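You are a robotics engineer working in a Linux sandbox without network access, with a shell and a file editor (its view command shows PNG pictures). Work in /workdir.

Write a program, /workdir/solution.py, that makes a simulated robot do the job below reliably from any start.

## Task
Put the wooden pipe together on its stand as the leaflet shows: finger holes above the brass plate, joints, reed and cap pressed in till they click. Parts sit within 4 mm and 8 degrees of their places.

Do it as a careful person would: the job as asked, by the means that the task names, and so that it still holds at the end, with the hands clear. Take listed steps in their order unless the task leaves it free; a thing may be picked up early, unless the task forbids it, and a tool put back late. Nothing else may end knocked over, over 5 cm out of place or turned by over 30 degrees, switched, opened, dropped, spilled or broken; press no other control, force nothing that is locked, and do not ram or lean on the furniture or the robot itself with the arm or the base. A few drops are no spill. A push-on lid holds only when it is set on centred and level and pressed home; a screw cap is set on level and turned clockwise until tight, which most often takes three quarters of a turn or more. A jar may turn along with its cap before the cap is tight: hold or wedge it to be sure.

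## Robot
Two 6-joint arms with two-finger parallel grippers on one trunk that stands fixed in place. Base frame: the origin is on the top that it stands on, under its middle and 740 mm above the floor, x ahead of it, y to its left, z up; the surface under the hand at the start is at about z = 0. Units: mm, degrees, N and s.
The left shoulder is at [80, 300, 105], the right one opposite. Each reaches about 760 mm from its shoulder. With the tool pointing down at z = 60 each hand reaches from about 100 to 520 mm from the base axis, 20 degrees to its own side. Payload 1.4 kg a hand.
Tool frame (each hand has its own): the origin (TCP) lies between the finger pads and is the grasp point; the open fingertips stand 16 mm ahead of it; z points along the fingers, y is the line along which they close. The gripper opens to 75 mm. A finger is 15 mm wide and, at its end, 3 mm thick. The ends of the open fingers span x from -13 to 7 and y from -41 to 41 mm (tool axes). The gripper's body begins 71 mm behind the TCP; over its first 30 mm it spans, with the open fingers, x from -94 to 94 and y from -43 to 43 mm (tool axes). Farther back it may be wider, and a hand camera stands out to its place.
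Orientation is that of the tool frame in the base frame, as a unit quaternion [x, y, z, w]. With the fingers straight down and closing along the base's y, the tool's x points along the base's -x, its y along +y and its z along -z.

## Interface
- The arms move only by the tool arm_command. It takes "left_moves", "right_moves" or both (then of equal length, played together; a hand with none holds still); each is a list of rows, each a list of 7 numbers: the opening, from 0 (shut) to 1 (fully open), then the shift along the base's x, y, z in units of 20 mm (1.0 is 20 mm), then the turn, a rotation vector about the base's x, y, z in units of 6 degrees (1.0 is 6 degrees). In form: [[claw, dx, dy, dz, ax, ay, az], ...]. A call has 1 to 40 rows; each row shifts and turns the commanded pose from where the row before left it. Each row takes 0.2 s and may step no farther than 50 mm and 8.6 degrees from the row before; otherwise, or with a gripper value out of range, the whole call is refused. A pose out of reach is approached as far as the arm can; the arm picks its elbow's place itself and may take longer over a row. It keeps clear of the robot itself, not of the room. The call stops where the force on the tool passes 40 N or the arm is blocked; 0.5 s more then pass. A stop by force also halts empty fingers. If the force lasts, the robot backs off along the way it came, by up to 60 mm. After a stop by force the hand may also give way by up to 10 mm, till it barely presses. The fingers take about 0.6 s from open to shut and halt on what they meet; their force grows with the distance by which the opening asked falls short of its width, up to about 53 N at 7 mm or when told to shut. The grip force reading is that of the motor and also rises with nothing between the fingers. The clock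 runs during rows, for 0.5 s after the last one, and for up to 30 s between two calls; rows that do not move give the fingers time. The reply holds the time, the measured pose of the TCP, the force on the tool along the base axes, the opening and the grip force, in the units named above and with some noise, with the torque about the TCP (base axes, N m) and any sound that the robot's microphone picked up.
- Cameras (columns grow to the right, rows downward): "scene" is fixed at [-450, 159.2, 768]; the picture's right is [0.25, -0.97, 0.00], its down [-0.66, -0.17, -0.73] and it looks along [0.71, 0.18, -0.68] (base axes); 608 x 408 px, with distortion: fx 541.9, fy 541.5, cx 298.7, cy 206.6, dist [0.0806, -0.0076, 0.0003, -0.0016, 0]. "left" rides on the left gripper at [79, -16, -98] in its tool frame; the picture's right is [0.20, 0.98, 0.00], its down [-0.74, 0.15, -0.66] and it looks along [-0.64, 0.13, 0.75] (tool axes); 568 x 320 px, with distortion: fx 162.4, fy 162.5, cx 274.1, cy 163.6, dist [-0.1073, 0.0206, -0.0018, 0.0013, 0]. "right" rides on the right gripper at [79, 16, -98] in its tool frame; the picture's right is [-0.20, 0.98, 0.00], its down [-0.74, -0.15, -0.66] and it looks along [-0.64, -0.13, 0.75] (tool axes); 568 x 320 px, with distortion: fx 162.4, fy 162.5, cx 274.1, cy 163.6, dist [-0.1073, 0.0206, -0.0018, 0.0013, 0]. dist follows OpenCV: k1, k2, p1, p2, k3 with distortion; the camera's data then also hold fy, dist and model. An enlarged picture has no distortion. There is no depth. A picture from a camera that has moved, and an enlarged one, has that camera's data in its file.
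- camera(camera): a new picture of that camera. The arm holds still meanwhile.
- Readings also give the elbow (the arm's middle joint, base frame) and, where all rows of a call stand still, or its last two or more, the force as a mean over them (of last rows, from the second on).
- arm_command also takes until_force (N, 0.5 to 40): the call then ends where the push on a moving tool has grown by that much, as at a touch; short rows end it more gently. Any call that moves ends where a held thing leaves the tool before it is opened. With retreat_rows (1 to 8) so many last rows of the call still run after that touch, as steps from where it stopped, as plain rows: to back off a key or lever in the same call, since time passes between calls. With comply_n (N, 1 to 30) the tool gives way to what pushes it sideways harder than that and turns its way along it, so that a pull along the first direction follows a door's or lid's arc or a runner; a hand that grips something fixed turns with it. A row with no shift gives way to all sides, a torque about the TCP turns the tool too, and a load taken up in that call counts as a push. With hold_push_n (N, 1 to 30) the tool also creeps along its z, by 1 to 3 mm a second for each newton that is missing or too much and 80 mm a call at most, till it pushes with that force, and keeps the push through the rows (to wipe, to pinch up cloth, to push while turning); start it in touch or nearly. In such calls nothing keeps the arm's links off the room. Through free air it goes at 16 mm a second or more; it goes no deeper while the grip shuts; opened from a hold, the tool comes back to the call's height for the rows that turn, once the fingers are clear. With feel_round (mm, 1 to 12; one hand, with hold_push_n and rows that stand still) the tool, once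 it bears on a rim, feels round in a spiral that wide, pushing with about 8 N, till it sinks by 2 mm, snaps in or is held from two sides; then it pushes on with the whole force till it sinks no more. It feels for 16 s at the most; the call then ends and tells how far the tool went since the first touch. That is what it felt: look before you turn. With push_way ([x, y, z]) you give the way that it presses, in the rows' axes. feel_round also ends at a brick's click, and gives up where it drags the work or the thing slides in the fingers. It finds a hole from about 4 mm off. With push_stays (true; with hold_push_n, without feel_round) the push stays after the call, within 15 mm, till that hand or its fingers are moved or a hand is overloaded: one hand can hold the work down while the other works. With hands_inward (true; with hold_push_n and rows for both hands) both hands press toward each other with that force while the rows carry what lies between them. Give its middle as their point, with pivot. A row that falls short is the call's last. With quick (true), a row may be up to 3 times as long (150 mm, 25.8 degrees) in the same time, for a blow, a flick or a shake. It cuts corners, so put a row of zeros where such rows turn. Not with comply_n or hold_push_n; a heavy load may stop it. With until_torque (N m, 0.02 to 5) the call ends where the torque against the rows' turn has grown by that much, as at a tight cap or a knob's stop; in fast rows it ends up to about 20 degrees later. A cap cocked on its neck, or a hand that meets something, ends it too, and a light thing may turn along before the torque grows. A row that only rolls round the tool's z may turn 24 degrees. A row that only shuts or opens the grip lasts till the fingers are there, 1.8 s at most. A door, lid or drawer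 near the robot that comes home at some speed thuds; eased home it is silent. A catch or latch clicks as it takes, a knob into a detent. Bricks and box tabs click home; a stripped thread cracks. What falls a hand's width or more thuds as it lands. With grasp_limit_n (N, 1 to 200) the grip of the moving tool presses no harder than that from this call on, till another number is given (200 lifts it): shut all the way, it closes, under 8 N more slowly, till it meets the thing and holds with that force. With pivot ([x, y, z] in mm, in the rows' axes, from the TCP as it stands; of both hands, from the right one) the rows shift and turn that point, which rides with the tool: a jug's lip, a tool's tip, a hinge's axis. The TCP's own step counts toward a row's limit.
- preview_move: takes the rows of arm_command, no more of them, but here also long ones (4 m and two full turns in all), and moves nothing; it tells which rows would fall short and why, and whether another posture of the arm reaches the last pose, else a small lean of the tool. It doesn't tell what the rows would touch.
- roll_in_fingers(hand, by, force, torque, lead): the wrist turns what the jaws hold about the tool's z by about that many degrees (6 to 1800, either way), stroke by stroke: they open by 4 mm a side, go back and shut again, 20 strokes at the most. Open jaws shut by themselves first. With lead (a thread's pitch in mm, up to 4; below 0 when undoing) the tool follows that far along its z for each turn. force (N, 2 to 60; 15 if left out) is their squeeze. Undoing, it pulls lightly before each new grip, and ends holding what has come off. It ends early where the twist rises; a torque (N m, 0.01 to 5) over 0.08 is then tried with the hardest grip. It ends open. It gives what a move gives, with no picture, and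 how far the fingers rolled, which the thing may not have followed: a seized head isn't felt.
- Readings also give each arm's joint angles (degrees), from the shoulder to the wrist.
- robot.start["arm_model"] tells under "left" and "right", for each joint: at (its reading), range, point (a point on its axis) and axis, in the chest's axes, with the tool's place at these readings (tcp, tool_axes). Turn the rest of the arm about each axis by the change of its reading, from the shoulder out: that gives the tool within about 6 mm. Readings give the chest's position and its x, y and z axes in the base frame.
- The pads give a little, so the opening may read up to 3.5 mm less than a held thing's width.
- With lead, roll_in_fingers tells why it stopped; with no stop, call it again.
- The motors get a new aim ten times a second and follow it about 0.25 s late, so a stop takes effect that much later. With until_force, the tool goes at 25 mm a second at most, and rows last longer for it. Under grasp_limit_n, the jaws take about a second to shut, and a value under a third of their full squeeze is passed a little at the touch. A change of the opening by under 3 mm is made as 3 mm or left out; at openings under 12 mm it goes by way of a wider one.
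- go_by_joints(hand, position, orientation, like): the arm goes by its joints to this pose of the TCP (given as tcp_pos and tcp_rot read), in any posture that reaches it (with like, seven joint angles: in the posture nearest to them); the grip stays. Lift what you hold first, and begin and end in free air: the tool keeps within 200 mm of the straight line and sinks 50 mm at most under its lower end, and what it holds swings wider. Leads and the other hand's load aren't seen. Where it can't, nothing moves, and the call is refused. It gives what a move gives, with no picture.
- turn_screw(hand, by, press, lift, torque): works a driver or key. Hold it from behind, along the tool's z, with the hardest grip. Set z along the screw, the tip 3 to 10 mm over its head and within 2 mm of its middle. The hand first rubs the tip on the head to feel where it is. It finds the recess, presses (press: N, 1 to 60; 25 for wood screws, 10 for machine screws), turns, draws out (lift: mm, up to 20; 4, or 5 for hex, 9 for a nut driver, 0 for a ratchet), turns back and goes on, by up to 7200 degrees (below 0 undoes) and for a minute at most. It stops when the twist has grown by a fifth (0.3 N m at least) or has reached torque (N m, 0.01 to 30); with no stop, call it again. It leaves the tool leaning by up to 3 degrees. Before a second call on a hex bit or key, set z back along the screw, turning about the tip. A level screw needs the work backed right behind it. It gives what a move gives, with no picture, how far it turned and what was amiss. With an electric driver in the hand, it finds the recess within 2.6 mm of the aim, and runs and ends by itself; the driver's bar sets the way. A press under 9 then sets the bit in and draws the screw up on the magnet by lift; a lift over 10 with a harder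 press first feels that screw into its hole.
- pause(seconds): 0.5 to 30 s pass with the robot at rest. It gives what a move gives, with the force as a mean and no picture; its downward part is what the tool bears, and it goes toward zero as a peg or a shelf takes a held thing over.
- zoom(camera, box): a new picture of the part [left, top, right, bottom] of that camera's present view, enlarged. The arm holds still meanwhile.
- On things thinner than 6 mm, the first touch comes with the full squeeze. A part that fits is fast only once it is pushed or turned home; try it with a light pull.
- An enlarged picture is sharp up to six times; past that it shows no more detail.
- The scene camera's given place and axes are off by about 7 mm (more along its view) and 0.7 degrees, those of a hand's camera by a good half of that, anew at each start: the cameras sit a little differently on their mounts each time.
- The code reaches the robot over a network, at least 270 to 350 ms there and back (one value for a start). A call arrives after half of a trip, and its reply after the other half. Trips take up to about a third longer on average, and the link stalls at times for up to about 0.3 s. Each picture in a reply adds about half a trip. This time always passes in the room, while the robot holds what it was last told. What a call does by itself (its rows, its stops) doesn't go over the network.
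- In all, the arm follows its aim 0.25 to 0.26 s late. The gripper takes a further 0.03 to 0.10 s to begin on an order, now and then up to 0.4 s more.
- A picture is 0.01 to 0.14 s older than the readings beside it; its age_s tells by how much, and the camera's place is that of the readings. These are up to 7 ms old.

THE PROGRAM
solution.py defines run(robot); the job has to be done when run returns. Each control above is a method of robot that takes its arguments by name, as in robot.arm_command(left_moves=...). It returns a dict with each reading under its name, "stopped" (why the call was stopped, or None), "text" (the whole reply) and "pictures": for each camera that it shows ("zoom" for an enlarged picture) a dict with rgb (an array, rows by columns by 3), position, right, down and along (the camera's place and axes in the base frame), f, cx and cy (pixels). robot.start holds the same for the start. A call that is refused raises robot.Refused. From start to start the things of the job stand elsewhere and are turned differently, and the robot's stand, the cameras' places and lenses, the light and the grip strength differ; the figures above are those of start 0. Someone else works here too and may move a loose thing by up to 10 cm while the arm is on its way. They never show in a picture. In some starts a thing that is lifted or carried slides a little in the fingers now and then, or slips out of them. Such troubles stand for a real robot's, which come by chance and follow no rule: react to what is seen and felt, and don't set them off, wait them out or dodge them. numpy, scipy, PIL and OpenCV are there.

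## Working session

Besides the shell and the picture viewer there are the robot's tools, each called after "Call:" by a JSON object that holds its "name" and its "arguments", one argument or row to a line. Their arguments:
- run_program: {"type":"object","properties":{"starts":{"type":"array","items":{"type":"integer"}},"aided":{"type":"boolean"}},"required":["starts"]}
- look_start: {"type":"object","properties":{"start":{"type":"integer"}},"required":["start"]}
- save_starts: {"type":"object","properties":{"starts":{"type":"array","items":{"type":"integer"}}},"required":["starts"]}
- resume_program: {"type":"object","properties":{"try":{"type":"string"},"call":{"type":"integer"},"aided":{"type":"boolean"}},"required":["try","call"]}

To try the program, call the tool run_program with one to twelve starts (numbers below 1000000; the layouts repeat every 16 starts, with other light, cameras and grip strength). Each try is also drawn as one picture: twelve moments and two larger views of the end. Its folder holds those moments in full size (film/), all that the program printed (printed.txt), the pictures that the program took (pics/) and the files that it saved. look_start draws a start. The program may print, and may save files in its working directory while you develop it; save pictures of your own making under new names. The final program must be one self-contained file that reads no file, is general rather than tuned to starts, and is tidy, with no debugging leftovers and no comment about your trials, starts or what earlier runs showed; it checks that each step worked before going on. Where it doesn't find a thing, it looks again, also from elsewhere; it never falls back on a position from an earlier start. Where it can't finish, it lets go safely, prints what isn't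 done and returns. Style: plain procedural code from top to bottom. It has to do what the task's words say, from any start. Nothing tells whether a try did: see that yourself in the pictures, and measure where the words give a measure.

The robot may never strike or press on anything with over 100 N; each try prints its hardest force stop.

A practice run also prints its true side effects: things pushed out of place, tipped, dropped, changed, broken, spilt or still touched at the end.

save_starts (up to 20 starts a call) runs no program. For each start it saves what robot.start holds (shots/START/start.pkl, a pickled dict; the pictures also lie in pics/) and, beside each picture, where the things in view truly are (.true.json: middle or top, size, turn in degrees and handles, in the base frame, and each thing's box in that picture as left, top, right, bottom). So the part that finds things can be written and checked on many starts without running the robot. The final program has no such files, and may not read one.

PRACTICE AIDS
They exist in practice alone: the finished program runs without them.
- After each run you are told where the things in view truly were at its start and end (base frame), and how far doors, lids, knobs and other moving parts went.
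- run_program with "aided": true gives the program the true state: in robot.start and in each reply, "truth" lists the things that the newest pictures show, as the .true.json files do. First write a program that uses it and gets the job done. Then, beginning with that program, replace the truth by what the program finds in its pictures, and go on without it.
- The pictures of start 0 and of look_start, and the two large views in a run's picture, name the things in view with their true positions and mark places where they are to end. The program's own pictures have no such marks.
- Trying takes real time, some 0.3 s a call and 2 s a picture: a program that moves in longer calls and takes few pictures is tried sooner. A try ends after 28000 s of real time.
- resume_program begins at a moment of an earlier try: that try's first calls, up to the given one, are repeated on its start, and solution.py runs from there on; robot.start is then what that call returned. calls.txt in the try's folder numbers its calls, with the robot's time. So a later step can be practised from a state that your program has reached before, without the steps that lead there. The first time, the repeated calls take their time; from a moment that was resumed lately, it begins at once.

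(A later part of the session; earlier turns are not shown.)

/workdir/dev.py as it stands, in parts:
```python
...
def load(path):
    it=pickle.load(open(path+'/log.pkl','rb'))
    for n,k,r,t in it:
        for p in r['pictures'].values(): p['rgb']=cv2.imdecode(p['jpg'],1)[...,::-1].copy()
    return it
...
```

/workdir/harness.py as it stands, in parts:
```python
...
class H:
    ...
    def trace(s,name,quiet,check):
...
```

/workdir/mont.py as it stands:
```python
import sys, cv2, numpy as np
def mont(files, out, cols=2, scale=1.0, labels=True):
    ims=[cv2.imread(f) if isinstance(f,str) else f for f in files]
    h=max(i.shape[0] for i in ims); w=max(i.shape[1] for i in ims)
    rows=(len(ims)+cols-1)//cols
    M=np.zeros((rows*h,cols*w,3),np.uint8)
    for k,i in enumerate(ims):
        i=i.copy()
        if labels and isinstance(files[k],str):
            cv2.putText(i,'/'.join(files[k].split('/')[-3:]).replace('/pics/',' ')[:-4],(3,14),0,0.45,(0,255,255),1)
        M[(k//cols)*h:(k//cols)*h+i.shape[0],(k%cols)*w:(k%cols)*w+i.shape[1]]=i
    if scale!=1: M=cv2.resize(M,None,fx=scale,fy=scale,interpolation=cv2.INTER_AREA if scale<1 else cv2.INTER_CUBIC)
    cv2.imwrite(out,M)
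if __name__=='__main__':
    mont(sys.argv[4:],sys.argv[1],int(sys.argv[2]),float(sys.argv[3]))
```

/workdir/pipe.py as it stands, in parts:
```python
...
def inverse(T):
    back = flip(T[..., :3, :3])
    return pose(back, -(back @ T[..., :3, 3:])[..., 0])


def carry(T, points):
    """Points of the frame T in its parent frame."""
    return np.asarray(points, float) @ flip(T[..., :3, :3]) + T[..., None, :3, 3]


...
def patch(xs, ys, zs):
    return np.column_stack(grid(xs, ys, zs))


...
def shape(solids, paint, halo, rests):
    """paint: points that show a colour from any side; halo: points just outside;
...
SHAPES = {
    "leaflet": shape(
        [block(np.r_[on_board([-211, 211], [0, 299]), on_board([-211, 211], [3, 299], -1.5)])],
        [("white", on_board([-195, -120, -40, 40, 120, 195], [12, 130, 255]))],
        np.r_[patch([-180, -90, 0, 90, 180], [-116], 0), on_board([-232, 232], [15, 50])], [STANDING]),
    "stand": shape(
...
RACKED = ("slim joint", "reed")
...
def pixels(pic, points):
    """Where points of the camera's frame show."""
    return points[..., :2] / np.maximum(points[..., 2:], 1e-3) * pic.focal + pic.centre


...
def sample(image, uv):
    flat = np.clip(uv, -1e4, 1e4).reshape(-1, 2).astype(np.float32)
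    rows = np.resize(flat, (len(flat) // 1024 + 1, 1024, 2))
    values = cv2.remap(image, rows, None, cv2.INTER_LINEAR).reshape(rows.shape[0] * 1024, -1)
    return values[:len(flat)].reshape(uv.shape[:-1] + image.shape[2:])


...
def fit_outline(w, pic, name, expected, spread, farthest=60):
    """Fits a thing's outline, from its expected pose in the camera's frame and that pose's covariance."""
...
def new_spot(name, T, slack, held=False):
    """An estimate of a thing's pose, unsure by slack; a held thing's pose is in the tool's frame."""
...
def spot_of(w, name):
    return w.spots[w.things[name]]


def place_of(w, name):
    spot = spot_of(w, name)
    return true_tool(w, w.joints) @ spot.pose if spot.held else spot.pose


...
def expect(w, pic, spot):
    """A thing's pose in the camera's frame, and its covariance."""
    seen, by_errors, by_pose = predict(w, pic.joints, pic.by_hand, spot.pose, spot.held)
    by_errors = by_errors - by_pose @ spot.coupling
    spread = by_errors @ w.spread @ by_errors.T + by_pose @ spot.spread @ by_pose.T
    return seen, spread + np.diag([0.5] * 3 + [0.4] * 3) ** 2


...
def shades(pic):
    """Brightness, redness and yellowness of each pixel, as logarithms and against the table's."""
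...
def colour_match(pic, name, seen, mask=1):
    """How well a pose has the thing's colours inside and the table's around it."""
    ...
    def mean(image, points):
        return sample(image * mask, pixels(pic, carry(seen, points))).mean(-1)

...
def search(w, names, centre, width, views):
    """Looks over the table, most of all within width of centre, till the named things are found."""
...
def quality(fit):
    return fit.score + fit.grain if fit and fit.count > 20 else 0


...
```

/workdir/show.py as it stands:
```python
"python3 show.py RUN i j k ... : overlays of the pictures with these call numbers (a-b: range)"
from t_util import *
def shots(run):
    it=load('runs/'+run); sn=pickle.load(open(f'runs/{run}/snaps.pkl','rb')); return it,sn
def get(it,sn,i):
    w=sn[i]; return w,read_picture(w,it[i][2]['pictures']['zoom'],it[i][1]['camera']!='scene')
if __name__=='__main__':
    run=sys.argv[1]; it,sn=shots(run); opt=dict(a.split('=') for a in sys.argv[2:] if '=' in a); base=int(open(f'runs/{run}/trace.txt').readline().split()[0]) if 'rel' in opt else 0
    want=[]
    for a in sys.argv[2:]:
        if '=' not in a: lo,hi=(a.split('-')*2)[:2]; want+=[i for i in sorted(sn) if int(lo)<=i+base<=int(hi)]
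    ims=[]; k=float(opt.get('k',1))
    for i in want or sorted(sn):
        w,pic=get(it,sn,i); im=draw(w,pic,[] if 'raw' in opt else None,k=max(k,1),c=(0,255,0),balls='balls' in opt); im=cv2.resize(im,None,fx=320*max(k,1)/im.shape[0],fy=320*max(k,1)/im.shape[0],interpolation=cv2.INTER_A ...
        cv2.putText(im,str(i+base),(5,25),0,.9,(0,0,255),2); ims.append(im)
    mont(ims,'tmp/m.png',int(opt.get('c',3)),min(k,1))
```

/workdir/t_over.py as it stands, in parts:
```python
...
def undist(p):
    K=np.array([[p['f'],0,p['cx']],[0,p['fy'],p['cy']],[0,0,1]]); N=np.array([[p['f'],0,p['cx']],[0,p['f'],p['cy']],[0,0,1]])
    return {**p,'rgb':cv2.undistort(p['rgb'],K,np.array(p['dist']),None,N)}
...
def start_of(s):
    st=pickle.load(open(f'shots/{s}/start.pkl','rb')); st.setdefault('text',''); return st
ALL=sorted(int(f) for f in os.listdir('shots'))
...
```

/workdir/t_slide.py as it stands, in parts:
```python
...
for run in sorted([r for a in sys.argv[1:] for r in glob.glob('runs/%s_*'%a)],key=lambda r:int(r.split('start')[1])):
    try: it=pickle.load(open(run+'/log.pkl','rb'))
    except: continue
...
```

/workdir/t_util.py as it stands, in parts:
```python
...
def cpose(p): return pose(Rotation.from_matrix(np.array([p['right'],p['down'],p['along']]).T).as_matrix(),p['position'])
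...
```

```bash
cd /workdir && OMP_NUM_THREADS=1 python3 t_slide.py 019 2>&1 | cut -c1-260 | head -14; python3 - <<'E'
from t_util import *
for run,lo,hi in(('019_start36',590,715),('019_start46',540,614)):
    it=pickle.load(open('runs/'+run+'/log.pkl','rb')); last=None
    for i in range(lo,min(hi,len(it))):
        for x in it[i][2].get('truth') or []:
            if 'cane' in x['name']:
                cur=(x['centre'],x['yaw'],x['tilt'])
                if last is None or np.linalg.norm(np.subtract(cur[0],last[0]))>30 or (i>hi-3): print(run,i,{k:v for k,v in x.items() if k not in('name','box')}); last=cur
E
```

```text
019_start24 71 bell [ -2 -13   3] w 32.8->32.8; 146 wide ferrule [-11  13   9] w 32.2->32.2; 201 thick joint [-1 15 -1] w 29.0->29.0; 233 thick joint [-11  14  -1] w 26.6->26.6; 281 thick joint [-12  -1   0] w 28.8->28.8; 306 thick joint [-5 -4  2] w 26.5->26.
019_start26 117 bell [ 8 -7  2] w 32.1->32.1; 167 wide ferrule [-17  -9   4] w 32.4->32.4; 215 thick joint [-11 -21   3] w 28.9->28.9; 244 thick joint [-12   1  17] w 26.7->26.7; 365 narrow ferrule [-3 -2  6] w 27.8->27.8; 445 slim joint LEFT; 474 slim joint [
019_start27 282 narrow ferrule [-2  2 -6] w 27.4->27.0
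019_start35 817 cap [-8  2 -2] w 23.0->23.0
019_start36 87 bell LEFT; 117 bell [-5  2  8] w 32.5->32.5; 436 slim joint [ 7 -7 -1] w 23.4->23.4; 572 reed [-3  5  0] w 8.0->8.0; 594 reed [ -1   0 -22] w 8.0->0.0; 599 reed [11  7 -6] w 0.0->0.0; 602 reed [ 1 21 -4] w 0.0->0.0; 605 reed [10 19 -5] w 0.0->0.
019_start37 103 bell [ 4  9 -1] w 32.3->32.3; 158 wide ferrule [  6 -13  -1] w 32.6->32.6; 202 thick joint [-3 14 -5] w 28.2->28.2; 249 thick joint [  6  10   0] w 28.5->28.5; 311 narrow ferrule [-2  6 -4] w 27.8->27.8; 360 slim joint [ 8  5  1] w 22.1->22.1; 
019_start39 91 bell [ 2  6  0] w 32.5->32.5; 147 wide ferrule [-6 -6  3] w 32.9->32.9; 190 thick joint [-8  6 13] w 26.4->26.4; 319 narrow ferrule [-1  8  2] w 27.3->27.3; 357 thick joint [ 5  4 -4] w 27.0->27.0; 398 slim joint [-4 -2 12] w 23.6->23.6; 517 thi
019_start44 182 wide ferrule [-1 -5 -5] w 32.6->32.6; 230 thick joint [-3 -5 -9] w 26.6->26.6; 277 thick joint [-7 -2  6] w 26.6->26.6; 302 thick joint [-6  0  0] w 26.6->26.6; 372 narrow ferrule [-7  1  0] w 27.8->27.4
019_start45 324 thick joint [ 3  5  2] w 28.8->28.6; 444 slim joint [-3  2  5] w 22.7->22.9; 632 cap [-5  3  2] w 23.0->23.0
019_start46 94 bell [-10   2   2] w 32.0->32.0; 149 wide ferrule [ 2 -9 -1] w 32.8->32.8; 193 thick joint [ 1  0 -8] w 26.6->26.6; 238 thick joint [ 2 -7 -2] w 28.4->28.4; 297 narrow ferrule LEFT; 415 slim joint [-1  6  0] w 22.7->22.7; 549 reed LEFT
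019_start36 590 {'centre': [146.0, 144.0, 33.0], 'size': [12.0, 10.0, 43.0], 'yaw': -129.0, 'tilt': 0, 'foot_top_z': [11.0, 54.0]}
019_start36 596 {'centre': [184.0, 235.0, 71.0], 'size': [12.0, 10.0, 43.0], 'yaw': -104.0, 'tilt': 27, 'foot_top_z': [49.0, 93.0]}
019_start36 599 {'centre': [116.0, 135.0, 85.0], 'size': [12.0, 10.0, 43.0], 'yaw': -47.0, 'tilt': 40, 'foot_top_z': [64.0, 106.0]}
019_start36 602 {'centre': [174.0, 83.0, 133.0], 'size': [12.0, 10.0, 43.0], 'yaw': -162.0, 'tilt': 38, 'foot_top_z': [112.0, 154.0]}
019_start36 605 {'centre': [216.0, 120.0, 190.0], 'size': [12.0, 10.0, 43.0], 'yaw': -17.0, 'tilt': 38, 'foot_top_z': [168.0, 211.0]}
019_start36 608 {'centre': [93.0, 118.0, 115.0], 'size': [12.0, 10.0, 43.0], 'yaw': -58.0, 'tilt': 45, 'foot_top_z': [96.0, 135.0]}
019_start36 611 {'centre': [211.0, 99.0, 68.0], 'size': [12.0, 10.0, 43.0], 'yaw': -82.0, 'tilt': 38, 'foot_top_z': [47.0, 89.0]}
019_start36 614 {'centre': [120.0, 53.0, 45.0], 'size': [12.0, 10.0, 43.0], 'yaw': -52.0, 'tilt': 35, 'foot_top_z': [23.0, 67.0]}
019_start36 617 {'centre': [141.0, 78.0, 70.0], 'size': [12.0, 10.0, 43.0], 'yaw': -66.0, 'tilt': 31, 'foot_top_z': [48.0, 92.0]}
019_start36 620 {'centre': [243.0, 250.0, 60.0], 'size': [12.0, 10.0, 43.0], 'yaw': -46.0, 'tilt': 38, 'foot_top_z': [39.0, 81.0]}
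019_start36 623 {'centre': [104.0, 136.0, 73.0], 'size': [12.0, 10.0, 43.0], 'yaw': -62.0, 'tilt': 37, 'foot_top_z': [51.0, 94.0]}
019_start36 626 {'centre': [176.0, 55.0, 123.0], 'size': [12.0, 10.0, 43.0], 'yaw': 37.0, 'tilt': 32, 'foot_top_z': [100.0, 145.0]}
019_start36 629 {'centre': [253.0, 91.0, 87.0], 'size': [12.0, 10.0, 43.0], 'yaw': -105.0, 'tilt': 31, 'foot_top_z': [64.0, 109.0]}
019_start36 632 {'centre': [192.0, 25.0, 42.0], 'size': [12.0, 10.0, 43.0], 'yaw': -69.0, 'tilt': 28, 'foot_top_z': [20.0, 64.0]}
019_start36 635 {'centre': [253.0, 68.0, 39.0], 'size': [12.0, 10.0, 43.0], 'yaw': -62.0, 'tilt': 26, 'foot_top_z': [17.0, 62.0]}
019_start36 638 {'centre': [231.0, 277.0, 60.0], 'size': [12.0, 10.0, 43.0], 'yaw': -47.0, 'tilt': 35, 'foot_top_z': [39.0, 81.0]}
019_start36 641 {'centre': [79.0, 139.0, 64.0], 'size': [12.0, 10.0, 43.0], 'yaw': -58.0, 'tilt': 34, 'foot_top_z': [42.0, 85.0]}
019_start36 644 {'centre': [294.0, 81.0, 123.0], 'size': [12.0, 10.0, 43.0], 'yaw': 68.0, 'tilt': 31, 'foot_top_z': [101.0, 144.0]}
019_start36 647 {'centre': [235.0, 13.0, 5.0], 'size': [12.0, 10.0, 43.0], 'yaw': -28.0, 'tilt': 90, 'foot_top_z': [-3.0, 13.0]}
019_start36 713 {'centre': [235.0, 13.0, 5.0], 'size': [12.0, 10.0, 43.0], 'yaw': -28.0, 'tilt': 90, 'foot_top_z': [-3.0, 13.0]}
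019_start36 714 {'centre': [235.0, 13.0, 5.0], 'size': [12.0, 10.0, 43.0], 'yaw': -28.0, 'tilt': 90, 'foot_top_z': [-3.0, 13.0]}
019_start46 540 {'centre': [295.0, -537.0, 33.0], 'size': [12.0, 10.0, 43.0], 'yaw': -61.0, 'tilt': 0, 'foot_top_z': [11.0, 54.0]}
019_start46 546 {'centre': [295.0, -537.0, 72.0], 'size': [12.0, 10.0, 43.0], 'yaw': -62.0, 'tilt': 2, 'foot_top_z': [50.0, 93.0]}
019_start46 549 {'centre': [426.0, -348.0, 28.0], 'size': [12.0, 10.0, 43.0], 'yaw': 13.0, 'tilt': 43, 'foot_top_z': [7.0, 49.0]}
019_start46 550 {'centre': [424.0, -372.0, 5.0], 'size': [12.0, 10.0, 43.0], 'yaw': -133.0, 'tilt': 90, 'foot_top_z': [0.0, 10.0]}
019_start46 612 {'centre': [424.0, -371.0, 5.0], 'size': [12.0, 10.0, 43.0], 'yaw': -133.0, 'tilt': 90, 'foot_top_z': [0.0, 10.0]}
019_start46 613 {'centre': [424.0, -371.0, 5.0], 'size': [12.0, 10.0, 43.0], 'yaw': -133.0, 'tilt': 90, 'foot_top_z': [0.0, 10.0]}
```

```bash
cd /workdir && tail -62 runs/019_start25/trace.txt | grep -v "travel(" | cut -c1-150
```

```text
 343  681.1         go_look([ 134.1 -308.8    5.9],147.99,fn) -> True
 344  681.1         recheck wide ferrule hand FAIL 0 0 None
 344  681.1        -> False
 344  681.1       forget(wide ferrule)
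 344  681.1       search({..},[ 134.1 -308.8    0.0],360,14)
 346  685.1         go_look([ 240.0 -320.0    0.0],280,fn) -> True
 347  685.1         observe(<pic>) -> [stand,rack,bell,leaflet]
 347  685.1         seek wide ferrule 0.47 0.13 0.08 0.37 0.90 T[ 117.6 -465.4    0.0]
 349  689.2         go_look([ 160.0 -160.0    0.0],280,fn) -> True
 350  689.2         observe(<pic>) -> [stand,bell,leaflet]
 350  689.2         seek wide ferrule 0.68 0.18 0.19 0.44 1.00 T[  85.3 -219.9    0.0]
 352  698.9         go_look([   0.0 -440.0    0.0],280,fn) -> True
 353  698.9         observe(<pic>) -> []
 353  698.9         seek wide ferrule 0.56 0.19 0.16 0.31 1.00 T[  81.3 -400.5    0.0]
 355  709.8         go_look([   0.0 -120.0    0.0],280,fn) -> True
 356  709.8         observe(<pic>) -> [cap,narrow ferrule]
 356  709.8         seek wide ferrule 0.73 0.31 0.17 0.35 1.00 T[  7.6 -45.1   0.0]
 358  719.4         go_look([  80.0 -640.0    0.0],280,fn) -> True
 359  719.4         observe(<pic>) -> []
 359  719.4         seek wide ferrule 1.75 0.72 0.62 0.59 1.00 T[ 134.4 -309.5    0.0]
 359  719.4        -> True
 359  719.4       inspect(wide ferrule)
 361  729.0         go_look([ 134.5 -309.6    5.9],147.99,fn) -> True
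 362  729.0         recheck wide ferrule hand 1.51 1.51 218 surprise 2.66 [-0.7  0.6 -0.1 -0.1  0.2  0.0]
 364  734.3         go_look([ 133.8 -309.0    5.8],147.99,fn) -> True
 365  734.3         recheck wide ferrule hand FAIL 0 0 None
 367  736.8         go_look([ 133.8 -309.0    5.8],147.99,fn) -> True
 368  736.8         recheck wide ferrule hand FAIL 0 0 None
 368  736.8        -> False
 368  736.8       forget(wide ferrule)
 368  736.8       search({..},[ 133.8 -309.0   -0.1],480,14)
 370  740.1         go_look([ 240.0 -320.0    0.0],280,fn) -> True
 371  740.1         observe(<pic>) -> [stand,rack,slim joint,bell,reed,leaflet]
 371  740.1         seek wide ferrule 1.79 0.68 0.67 0.63 1.00 T[ 134.4 -308.2    0.0]
 371  740.1        -> True
 371  740.1       inspect(wide ferrule)
 373  746.4         go_look([ 134.4 -308.3    5.9],147.99,fn) -> True
 374  746.4         recheck wide ferrule hand 1.50 1.50 102 surprise 0.82 [-0.0  0.2 -0.0 -0.2  0.1  0.0]
 376  751.8         go_look([ 134.4 -308.1    5.9],147.99,fn) -> True
 377  751.8         recheck wide ferrule hand FAIL 0.21 0 89
 379  755.2         go_look([ 134.4 -308.1    5.9],147.99,fn) -> True
 380  755.2         recheck wide ferrule hand FAIL 0 0 None
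 380  755.2        -> False
 380  755.2       forget(wide ferrule)
 380  755.2      -> False
 380  755.2  -> False
 380  755.2 step_back()
 382  758.3 CHECKPOINT 382 
 382  758.3 END cpu 122
```

```bash
cd /workdir && OMP_NUM_THREADS=1 python3 show.py 019_start25 359 362 365 368 371 374 377 380 353 c=3 k=1 balls=1
```

```text
(no output)
```

View /workdir/tmp/m.png

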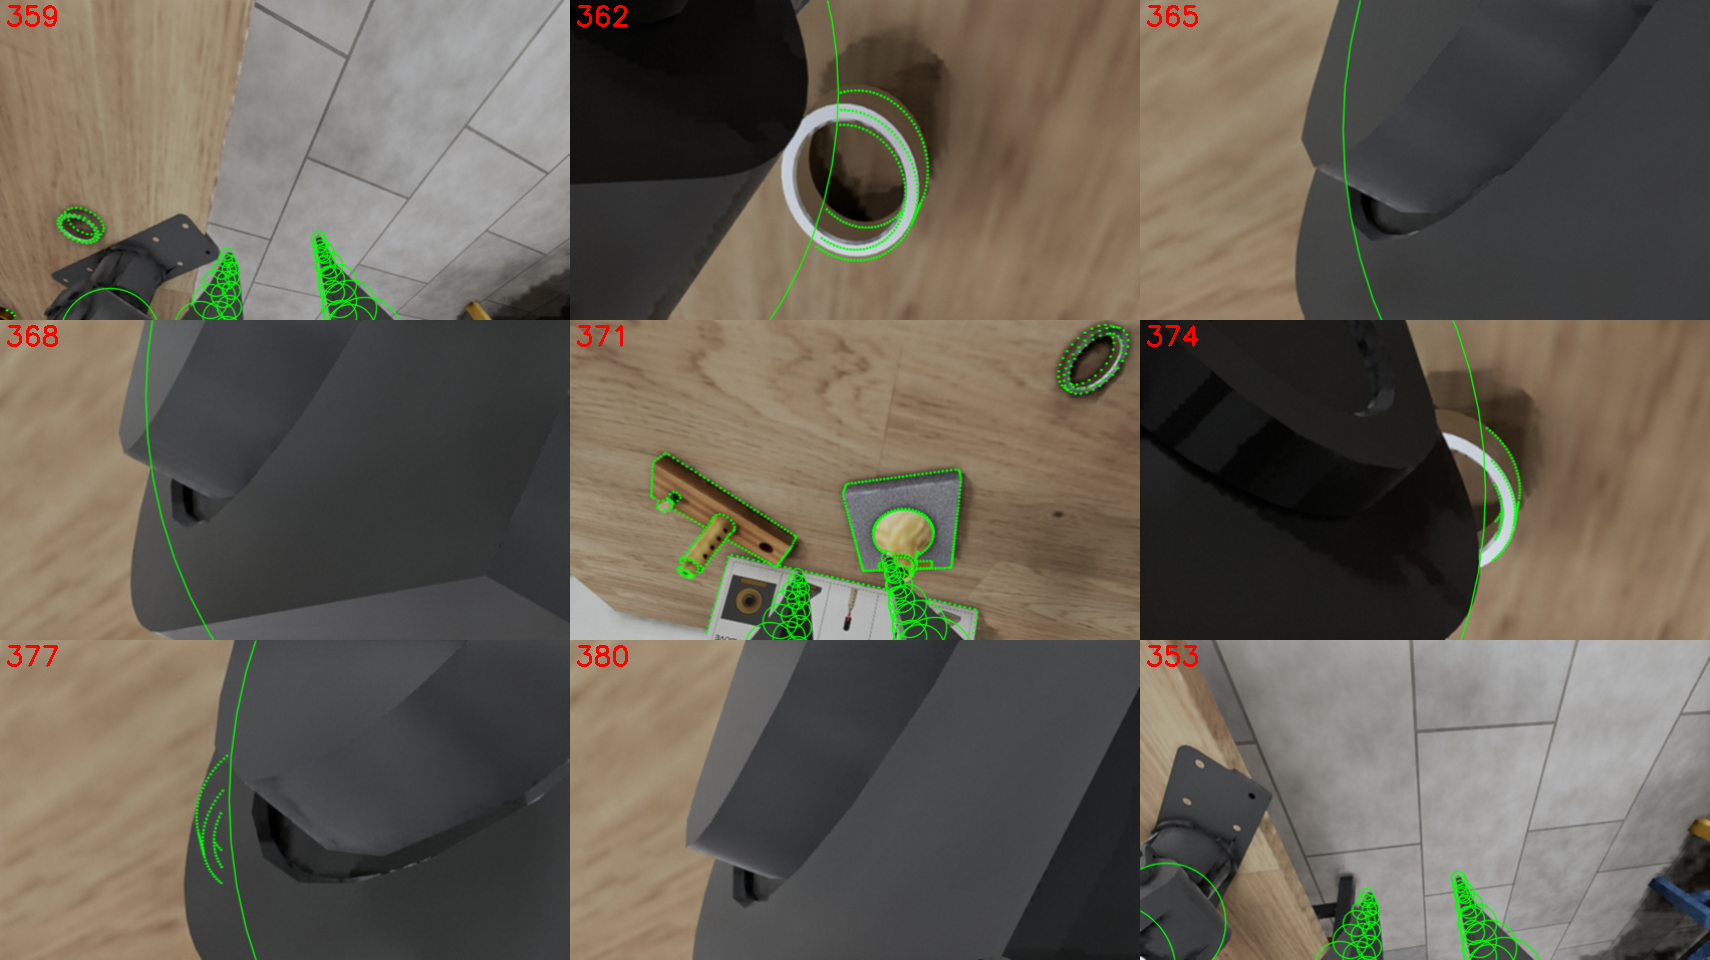

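```bash
cd /workdir && grep "seek thick" runs/019_start25/trace.txt | awk '$6>1.0' | cut -c1-150 | head -20; grep "seek leaflet" runs/019_start34/trace.txt | head -3
```

```text
   9   19.1     seek thick joint 1.23 0.57 0.39 0.40 0.91 T[ 656.9 -519.6   15.9]
  12   26.0     seek thick joint 1.30 0.80 0.46 0.06 1.00 T[ 308.4 -552.1   15.9]
  54  106.1     seek thick joint 1.80 0.94 0.72 0.20 0.85 T[ 309.6 -556.6   15.9]
 104  241.1     seek thick joint 1.32 0.78 0.53 0.02 0.82 T[ 308.1 -557.0   15.9]
 149  321.2     seek thick joint 1.46 0.79 0.62 0.07 0.91 T[ 308.4 -556.3   15.9]
 161  340.6     seek thick joint 1.33 0.77 0.53 0.05 1.00 T[ 307.3 -557.4   15.9]
 197  433.0     seek thick joint 1.42 0.81 0.58 0.04 1.00 T[ 307.3 -558.1   15.9]
 303  578.1         seek thick joint 1.47 0.82 0.61 0.06 1.00 T[ 311.5 -556.1   15.9]
 335  665.4         seek thick joint 1.47 0.78 0.46 0.33 1.00 T[ 311.4 -555.9   15.9]
   1    0.0 seek leaflet 1.39 0.58 0.38 0.60 1.00 T[-162.1 -373.5    0.0]
   3    4.7   seek leaflet 1.39 0.60 0.38 0.57 1.00 T[-165.9 -402.5    0.0]
   4    4.7   seek leaflet 1.37 0.58 0.38 0.58 1.00 T[-168.4 -418.5    0.0]
```

```bash
cd /workdir && cat > t_col.py <<'E'
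from show import *
run=sys.argv[1]; name=sys.argv[2]; it,sn=shots(run); last=sn[max(k for k in sn if name in sn[k].things and k<=int(sys.argv[3]))]; ims=[]
np.set_printoptions(precision=2)
for i in map(int,sys.argv[4:]):
    w,pic=get(it,sn,i); T=place_of(last,name); w.errors=last.errors
    fit=fit_outline(w,pic,name,*expect(w,pic,new_spot(name,T,[5,5,1,1,1,5])))
    uv=pixels(pic,carry(fit.seen,SHAPES[name].paint[0][1])); v=shades(pic)
    logs=np.log(pic.rgb.astype(np.float32)+12)@np.array([[1/3,1/3,1/3],[1,-1,0],[0,1,-1]],np.float32).T
    print(i,'q',quality(fit),'part',np.median(sample(v,uv),0),'halo',np.median(sample(v,pixels(pic,carry(fit.seen,SHAPES[name].halo))),0),'ref',np.median((logs-v).reshape(-1,3),0))
    ims.append(pic.rgb[...,::-1].copy())
mont(ims,'tmp/m.png',3,1)
E
OMP_NUM_THREADS=1 python3 t_col.py 019_start25 "thick joint" 380 12 54 104 149 303 335
```

```text
12 q 1.262487807511961 part [ 0.26 -0.06  0.02] halo [-0.04  0.01  0.03] ref [ 4.92  0.14  0.20]
54 q 1.6626822714586624 part [ 0.23 -0.06  0.11] halo [-0.12  0.02  0.08] ref [ 4.90  0.13  0.20]
104 q 1.3064199203001257 part [ 0.29 -0.08 -0.02] halo [-0.14  0.02  0.05] ref [ 5.01  0.13  0.19]
149 q 1.3694782132896828 part [ 0.24 -0.05  0.03] halo [-0.04  0.02  0.04] ref [ 5.00  0.13  0.19]
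303 q 1.4301548318392578 part [ 0.34 -0.08 -0.03] halo [-0.04  0.01  0.04] ref [ 5.03  0.13  0.20]
335 q 1.1934238830845414 part [ 0.13 -0.02  0.13] halo [-0.17  0.05  0.06] ref [ 4.95  0.13  0.19]
```

View /workdir/tmp/m.png

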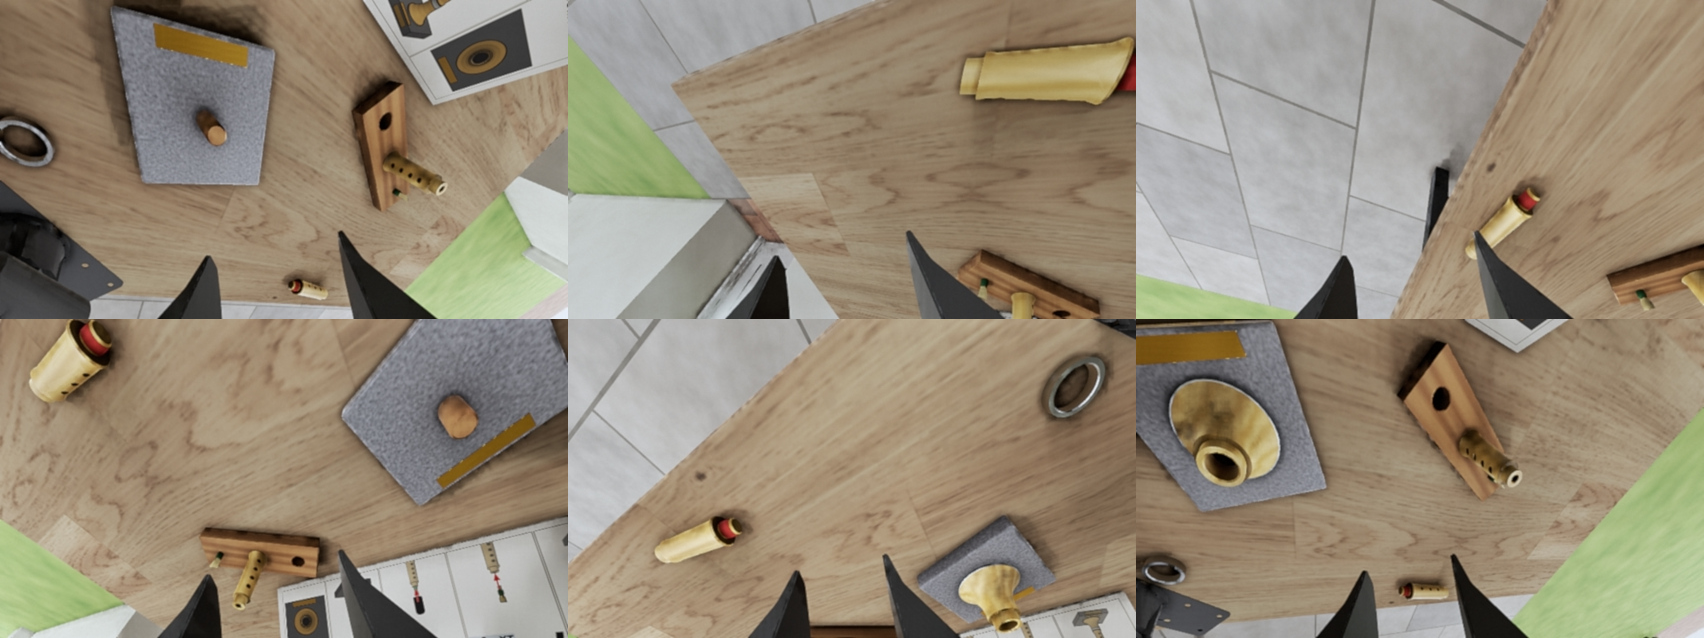

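```bash
cd /workdir && cat > t_col2.py <<'E'
"collects wide hand pictures of the survey with fitted poses of the things"
from show import *
import glob,re
from multiprocessing import Pool
def work(run):
    run=run[5:]; out=[]
    try:
        it,sn=shots(run); end=int(re.search(r'CHECKPOINT (\d+) make_room',open(f'runs/{run}/trace.txt').read()).group(1))
    except Exception: return out
    last=pickle.load(open(f'runs/{run}/w_{end}.pkl','rb'))
    for i in sorted(sn):
        if i>end or it[i][1]['camera']=='scene' or it[i][2]['pictures']['zoom']['f']>330: continue
        w,pic=get(it,sn,i); v=shades(pic); seen={}
        for n in last.things:
            if n=='leaflet': continue
            S,sp=expect(last,pic,spot_of(last,n))
            if np.linalg.norm(S[:3,3])>450 or S[2,3]<50: continue
            fit=fit_outline(last,pic,n,S,sp)
            if fit and fit.share>.85 and quality(fit)>.7: seen[n]=(fit.seen,quality(fit),sample(v,pixels(pic,carry(fit.seen,SHAPES[n].paint[0][1]))))
        if seen: out.append((run,i,it[i][2]['pictures']['zoom'],pic.joints,pic.opening,seen))
    return out[:9]
if __name__=='__main__':
    with Pool(2) as p: R=sum(p.map(work,sorted(glob.glob('runs/01[6789]_*'))),[])
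    pickle.dump(R,open('tmp/wide.pkl','wb')); print(len(R))
E
OMP_NUM_THREADS=1 python3 t_col2.py; cat > t_col3.py <<'E'
from t_util import *
from collections import defaultdict
R=pickle.load(open('tmp/wide.pkl','rb')); M=defaultdict(lambda:defaultdict(list)); V=defaultdict(list)
for run,i,raw,j,o,seen in R:
    pic=SimpleNamespace(rgb=raw['rgb'],focal=raw['f'],centre=np.array([raw['cx'],raw['cy']]),colours=None)
    for n,(S,q,v) in seen.items():
        c=colour_match(pic,n,S); M[n][run].append((c,q+.7*c)); V[n].append(np.median(v,0))
np.set_printoptions(precision=2)
for n in M:
    a=np.concatenate([np.array(x) for x in M[n].values()]); ok=lambda x:(np.array(x)[:,0]>.2)&(np.array(x)[:,1]>(1.15 if n in RACKED else 1.3))
    print(n,len(a),'colour pct',np.percentile(a[:,0],[2,10,50]),'merit',np.percentile(a[:,1],[2,10,50]),'ok %.2f'%ok(a).mean(),'weak',[(r[4:],int(ok(x).sum()),len(x)) for r,x in M[n].items() if ok(x).mean()<.5])
    print('    ',*np.percentile(V[n],[3,50,97],axis=0).T)
E
OMP_NUM_THREADS=1 python3 t_col3.py
```

```text
203
stand 174 colour pct [ 0.50  0.58  0.76] merit [ 1.73  1.88  2.08] ok 0.99 weak []
     [-0.09  0.04  0.27] [-0.18 -0.17 -0.14] [-0.27 -0.25 -0.24]
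thick joint 43 colour pct [ 0.07  0.10  0.35] merit [ 1.12  1.35  1.59] ok 0.72 weak [('start19', 0, 2), ('start20', 0, 1), ('start31', 0, 1), ('start35', 1, 4)]
     [-0.35  0.21  0.38] [-0.15 -0.02  0.07] [ 0.01  0.23  0.32]
slim joint 30 colour pct [ 0.22  0.31  0.41] merit [ 1.25  1.29  1.45] ok 0.97 weak []
     [-0.66 -0.41 -0.06] [ 0.07  0.11  0.14] [ 0.31  0.41  0.47]
cap 41 colour pct [ 0.51  0.57  0.67] merit [ 1.39  1.55  1.67] ok 0.98 weak []
     [-1.56 -1.13 -0.40] [-0.17 -0.12 -0.05] [-0.24 -0.20 -0.06]
narrow ferrule 45 colour pct [ 0.41  0.46  0.71] merit [ 1.51  1.69  2.00] ok 1.00 weak []
     [-0.89 -0.49  0.09] [-0.03  0.12  0.19] [ 0.42  0.56  0.81]
bell 49 colour pct [ 0.56  0.64  0.69] merit [ 1.68  1.74  1.83] ok 0.98 weak []
     [-0.42  0.08  0.28] [-0.02  0.02  0.07] [ 0.20  0.28  0.32]
wide ferrule 22 colour pct [ 0.48  0.52  0.78] merit [ 1.58  1.64  1.94] ok 1.00 weak []
     [-0.40  0.04  0.28] [-0.17 -0.14 -0.09] [-0.22 -0.17 -0.10]
rack 25 colour pct [ 0.50  0.54  0.70] merit [ 1.33  1.62  1.94] ok 0.96 weak []
     [-0.19 -0.10 -0.02] [ 0.10  0.12  0.16] [ 0.11  0.16  0.18]
```

```bash
cd /workdir && python3 - <<'E'
from t_util import *
R=pickle.load(open('tmp/wide.pkl','rb')); np.set_printoptions(precision=2)
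v=np.concatenate([s[n][2] for *_,s in R for n in('thick joint','slim joint','bell') if n in s])
for lo,hi in zip([-1.2,-.8,-.5,-.25,0,.1,.2,.27,.34],[-.8,-.5,-.25,0,.1,.2,.27,.34,.6]):
    x=v[(v[:,0]>lo)&(v[:,0]<=hi)]; print(lo,hi,len(x),'red',np.percentile(x[:,1],[10,50,90]),'yel',np.percentile(x[:,2],[10,50,90]))
t=[]
for run,i,raw,*_ in R[::3]:
    x=shades(SimpleNamespace(rgb=raw['rgb']))[::8,::8].reshape(-1,3); t.append(x[(abs(x[:,1])<.1)&(abs(x[:,2])<.12)])
v=np.concatenate(t); print('table')
for lo,hi in zip([-1.2,-.8,-.5,-.25,0,.1,.2,.27,.34],[-.8,-.5,-.25,0,.1,.2,.27,.34,.6]):
    x=v[(v[:,0]>lo)&(v[:,0]<=hi)]; print(lo,hi,len(x),'red',np.percentile(x[:,1],[10,50,90]),'yel',np.percentile(x[:,2],[10,50,90]))
E
```

```text
-1.2 -0.8 18 red [ 0.11  0.14  0.22] yel [ 0.29  0.45  0.53]
-0.8 -0.5 93 red [ 0.07  0.11  0.14] yel [ 0.30  0.42  0.50]
-0.5 -0.25 169 red [ 0.06  0.09  0.12] yel [ 0.29  0.39  0.47]
-0.25 0 174 red [ 0.03  0.05  0.09] yel [ 0.21  0.31  0.41]
0 0.1 90 red [ 0.00  0.02  0.05] yel [ 0.19  0.28  0.36]
0.1 0.2 125 red [-0.03 -0.01  0.02] yel [ 0.19  0.26  0.32]
0.2 0.27 102 red [-0.05 -0.03  0.00] yel [ 0.14  0.23  0.28]
0.27 0.34 88 red [-0.08 -0.04 -0.01] yel [ 0.06  0.16  0.25]
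0.34 0.6 89 red [-0.16 -0.06 -0.03] yel [-0.01  0.09  0.21]
table
-1.2 -0.8 1339 red [-0.06  0.03  0.07] yel [-0.09  0.04  0.10]
-0.8 -0.5 2707 red [-0.05  0.02  0.06] yel [-0.07  0.03  0.07]
-0.5 -0.25 5103 red [-0.03  0.02  0.05] yel [-0.05  0.02  0.05]
-0.25 0 29279 red [-0.01  0.01  0.04] yel [-0.01  0.01  0.02]
0 0.1 26633 red [-0.03 -0.01  0.01] yel [-0.02 -0.00  0.01]
0.1 0.2 12700 red [-0.05 -0.03 -0.01] yel [-0.04 -0.02 -0.00]
0.2 0.27 2238 red [-0.07 -0.05 -0.02] yel [-0.06 -0.03 -0.01]
0.27 0.34 754 red [-0.08 -0.06 -0.03] yel [-0.08 -0.04  0.02]
0.34 0.6 396 red [-0.09 -0.07 -0.03] yel [-0.10 -0.06  0.06]
```

```bash
cd /workdir && cat > t_cast.py <<'E'
"table colour in each start picture"
from t_over import *
rows=[]
for s in ALL:
    st=start_of(s); out=[]
    for c in('scene','left','right'):
        p=undist(st['pictures'][c]); logs=np.log(cv2.GaussianBlur(p['rgb'].astype(np.float32),(0,0),1)+12)
        v=logs@np.array([[1/3,1/3,1/3],[1,-1,0],[0,1,-1]],np.float32).T
        pts=patch(np.arange(150,451,15),np.arange(-450,451,15),0); at=carry(inverse(cpose(p)),pts); uv=at[:,:2]/at[:,2:]*p['f']+[p['cx'],p['cy']]
        ok=(at[:,2]>10)&(uv>5).all(1)&(uv<np.array(v.shape[1::-1])-5).all(1)
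        x=sample(v,uv[ok])[:,1:]
        d=np.linalg.norm(x[:,None]-x,axis=2)<.035; k=(d.sum(1)*np.exp(6*np.minimum(x.sum(1),.45))).argmax(); m=np.median(x[d[k]],0)
        cur=np.median((v-shades(SimpleNamespace(rgb=p['rgb']))).reshape(-1,3),0)[1:]
        out.append(np.r_[m,cur-m])
    rows.append(np.r_[s,np.ravel(out)])
rows=np.array(rows); np.set_printoptions(precision=2)
for k in range(3):
    print(np.percentile(rows[:,1+4*k:5+4*k],[0,2,10,50,90,98,100],axis=0).T); e=np.abs(rows[:,3+4*k:5+4*k]).max(1); print(rows[e>.035][:,[0,1+4*k,2+4*k,3+4*k,4+4*k]])
E
OMP_NUM_THREADS=1 python3 t_cast.py
```

```text
[[ 0.03  0.10  0.13  0.17  0.21  0.23  0.24]
 [ 0.10  0.13  0.17  0.21  0.27  0.30  0.31]
 [-0.09 -0.02 -0.02 -0.01 -0.00  0.00  0.12]
 [-0.10 -0.01 -0.01 -0.00  0.00  0.01  0.11]]
[[ 34.00   0.24   0.30  -0.09  -0.10]
 [279.00   0.03   0.13   0.12   0.11]]
[[-0.11  0.07  0.12  0.16  0.20  0.22  0.23]
 [ 0.07  0.12  0.17  0.22  0.27  0.29  0.30]
 [-0.04 -0.03 -0.01 -0.01  0.00  0.02  0.31]
 [-0.05 -0.02 -0.01 -0.00 -0.00  0.01  0.17]]
[[220.00   0.22   0.27  -0.04  -0.03]
 [253.00  -0.11   0.07   0.31   0.17]
 [283.00   0.18   0.22  -0.04  -0.05]]
[[ 0.03  0.10  0.13  0.17  0.22  0.24  0.25]
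 [ 0.12  0.15  0.17  0.22  0.27  0.30  0.31]
 [-0.04 -0.02 -0.02 -0.01 -0.00  0.00  0.17]
 [-0.02 -0.01 -0.01 -0.00 -0.00  0.00  0.03]]
[[213.00   0.03   0.21   0.17   0.03]
 [255.00   0.24   0.30  -0.04  -0.02]]
```

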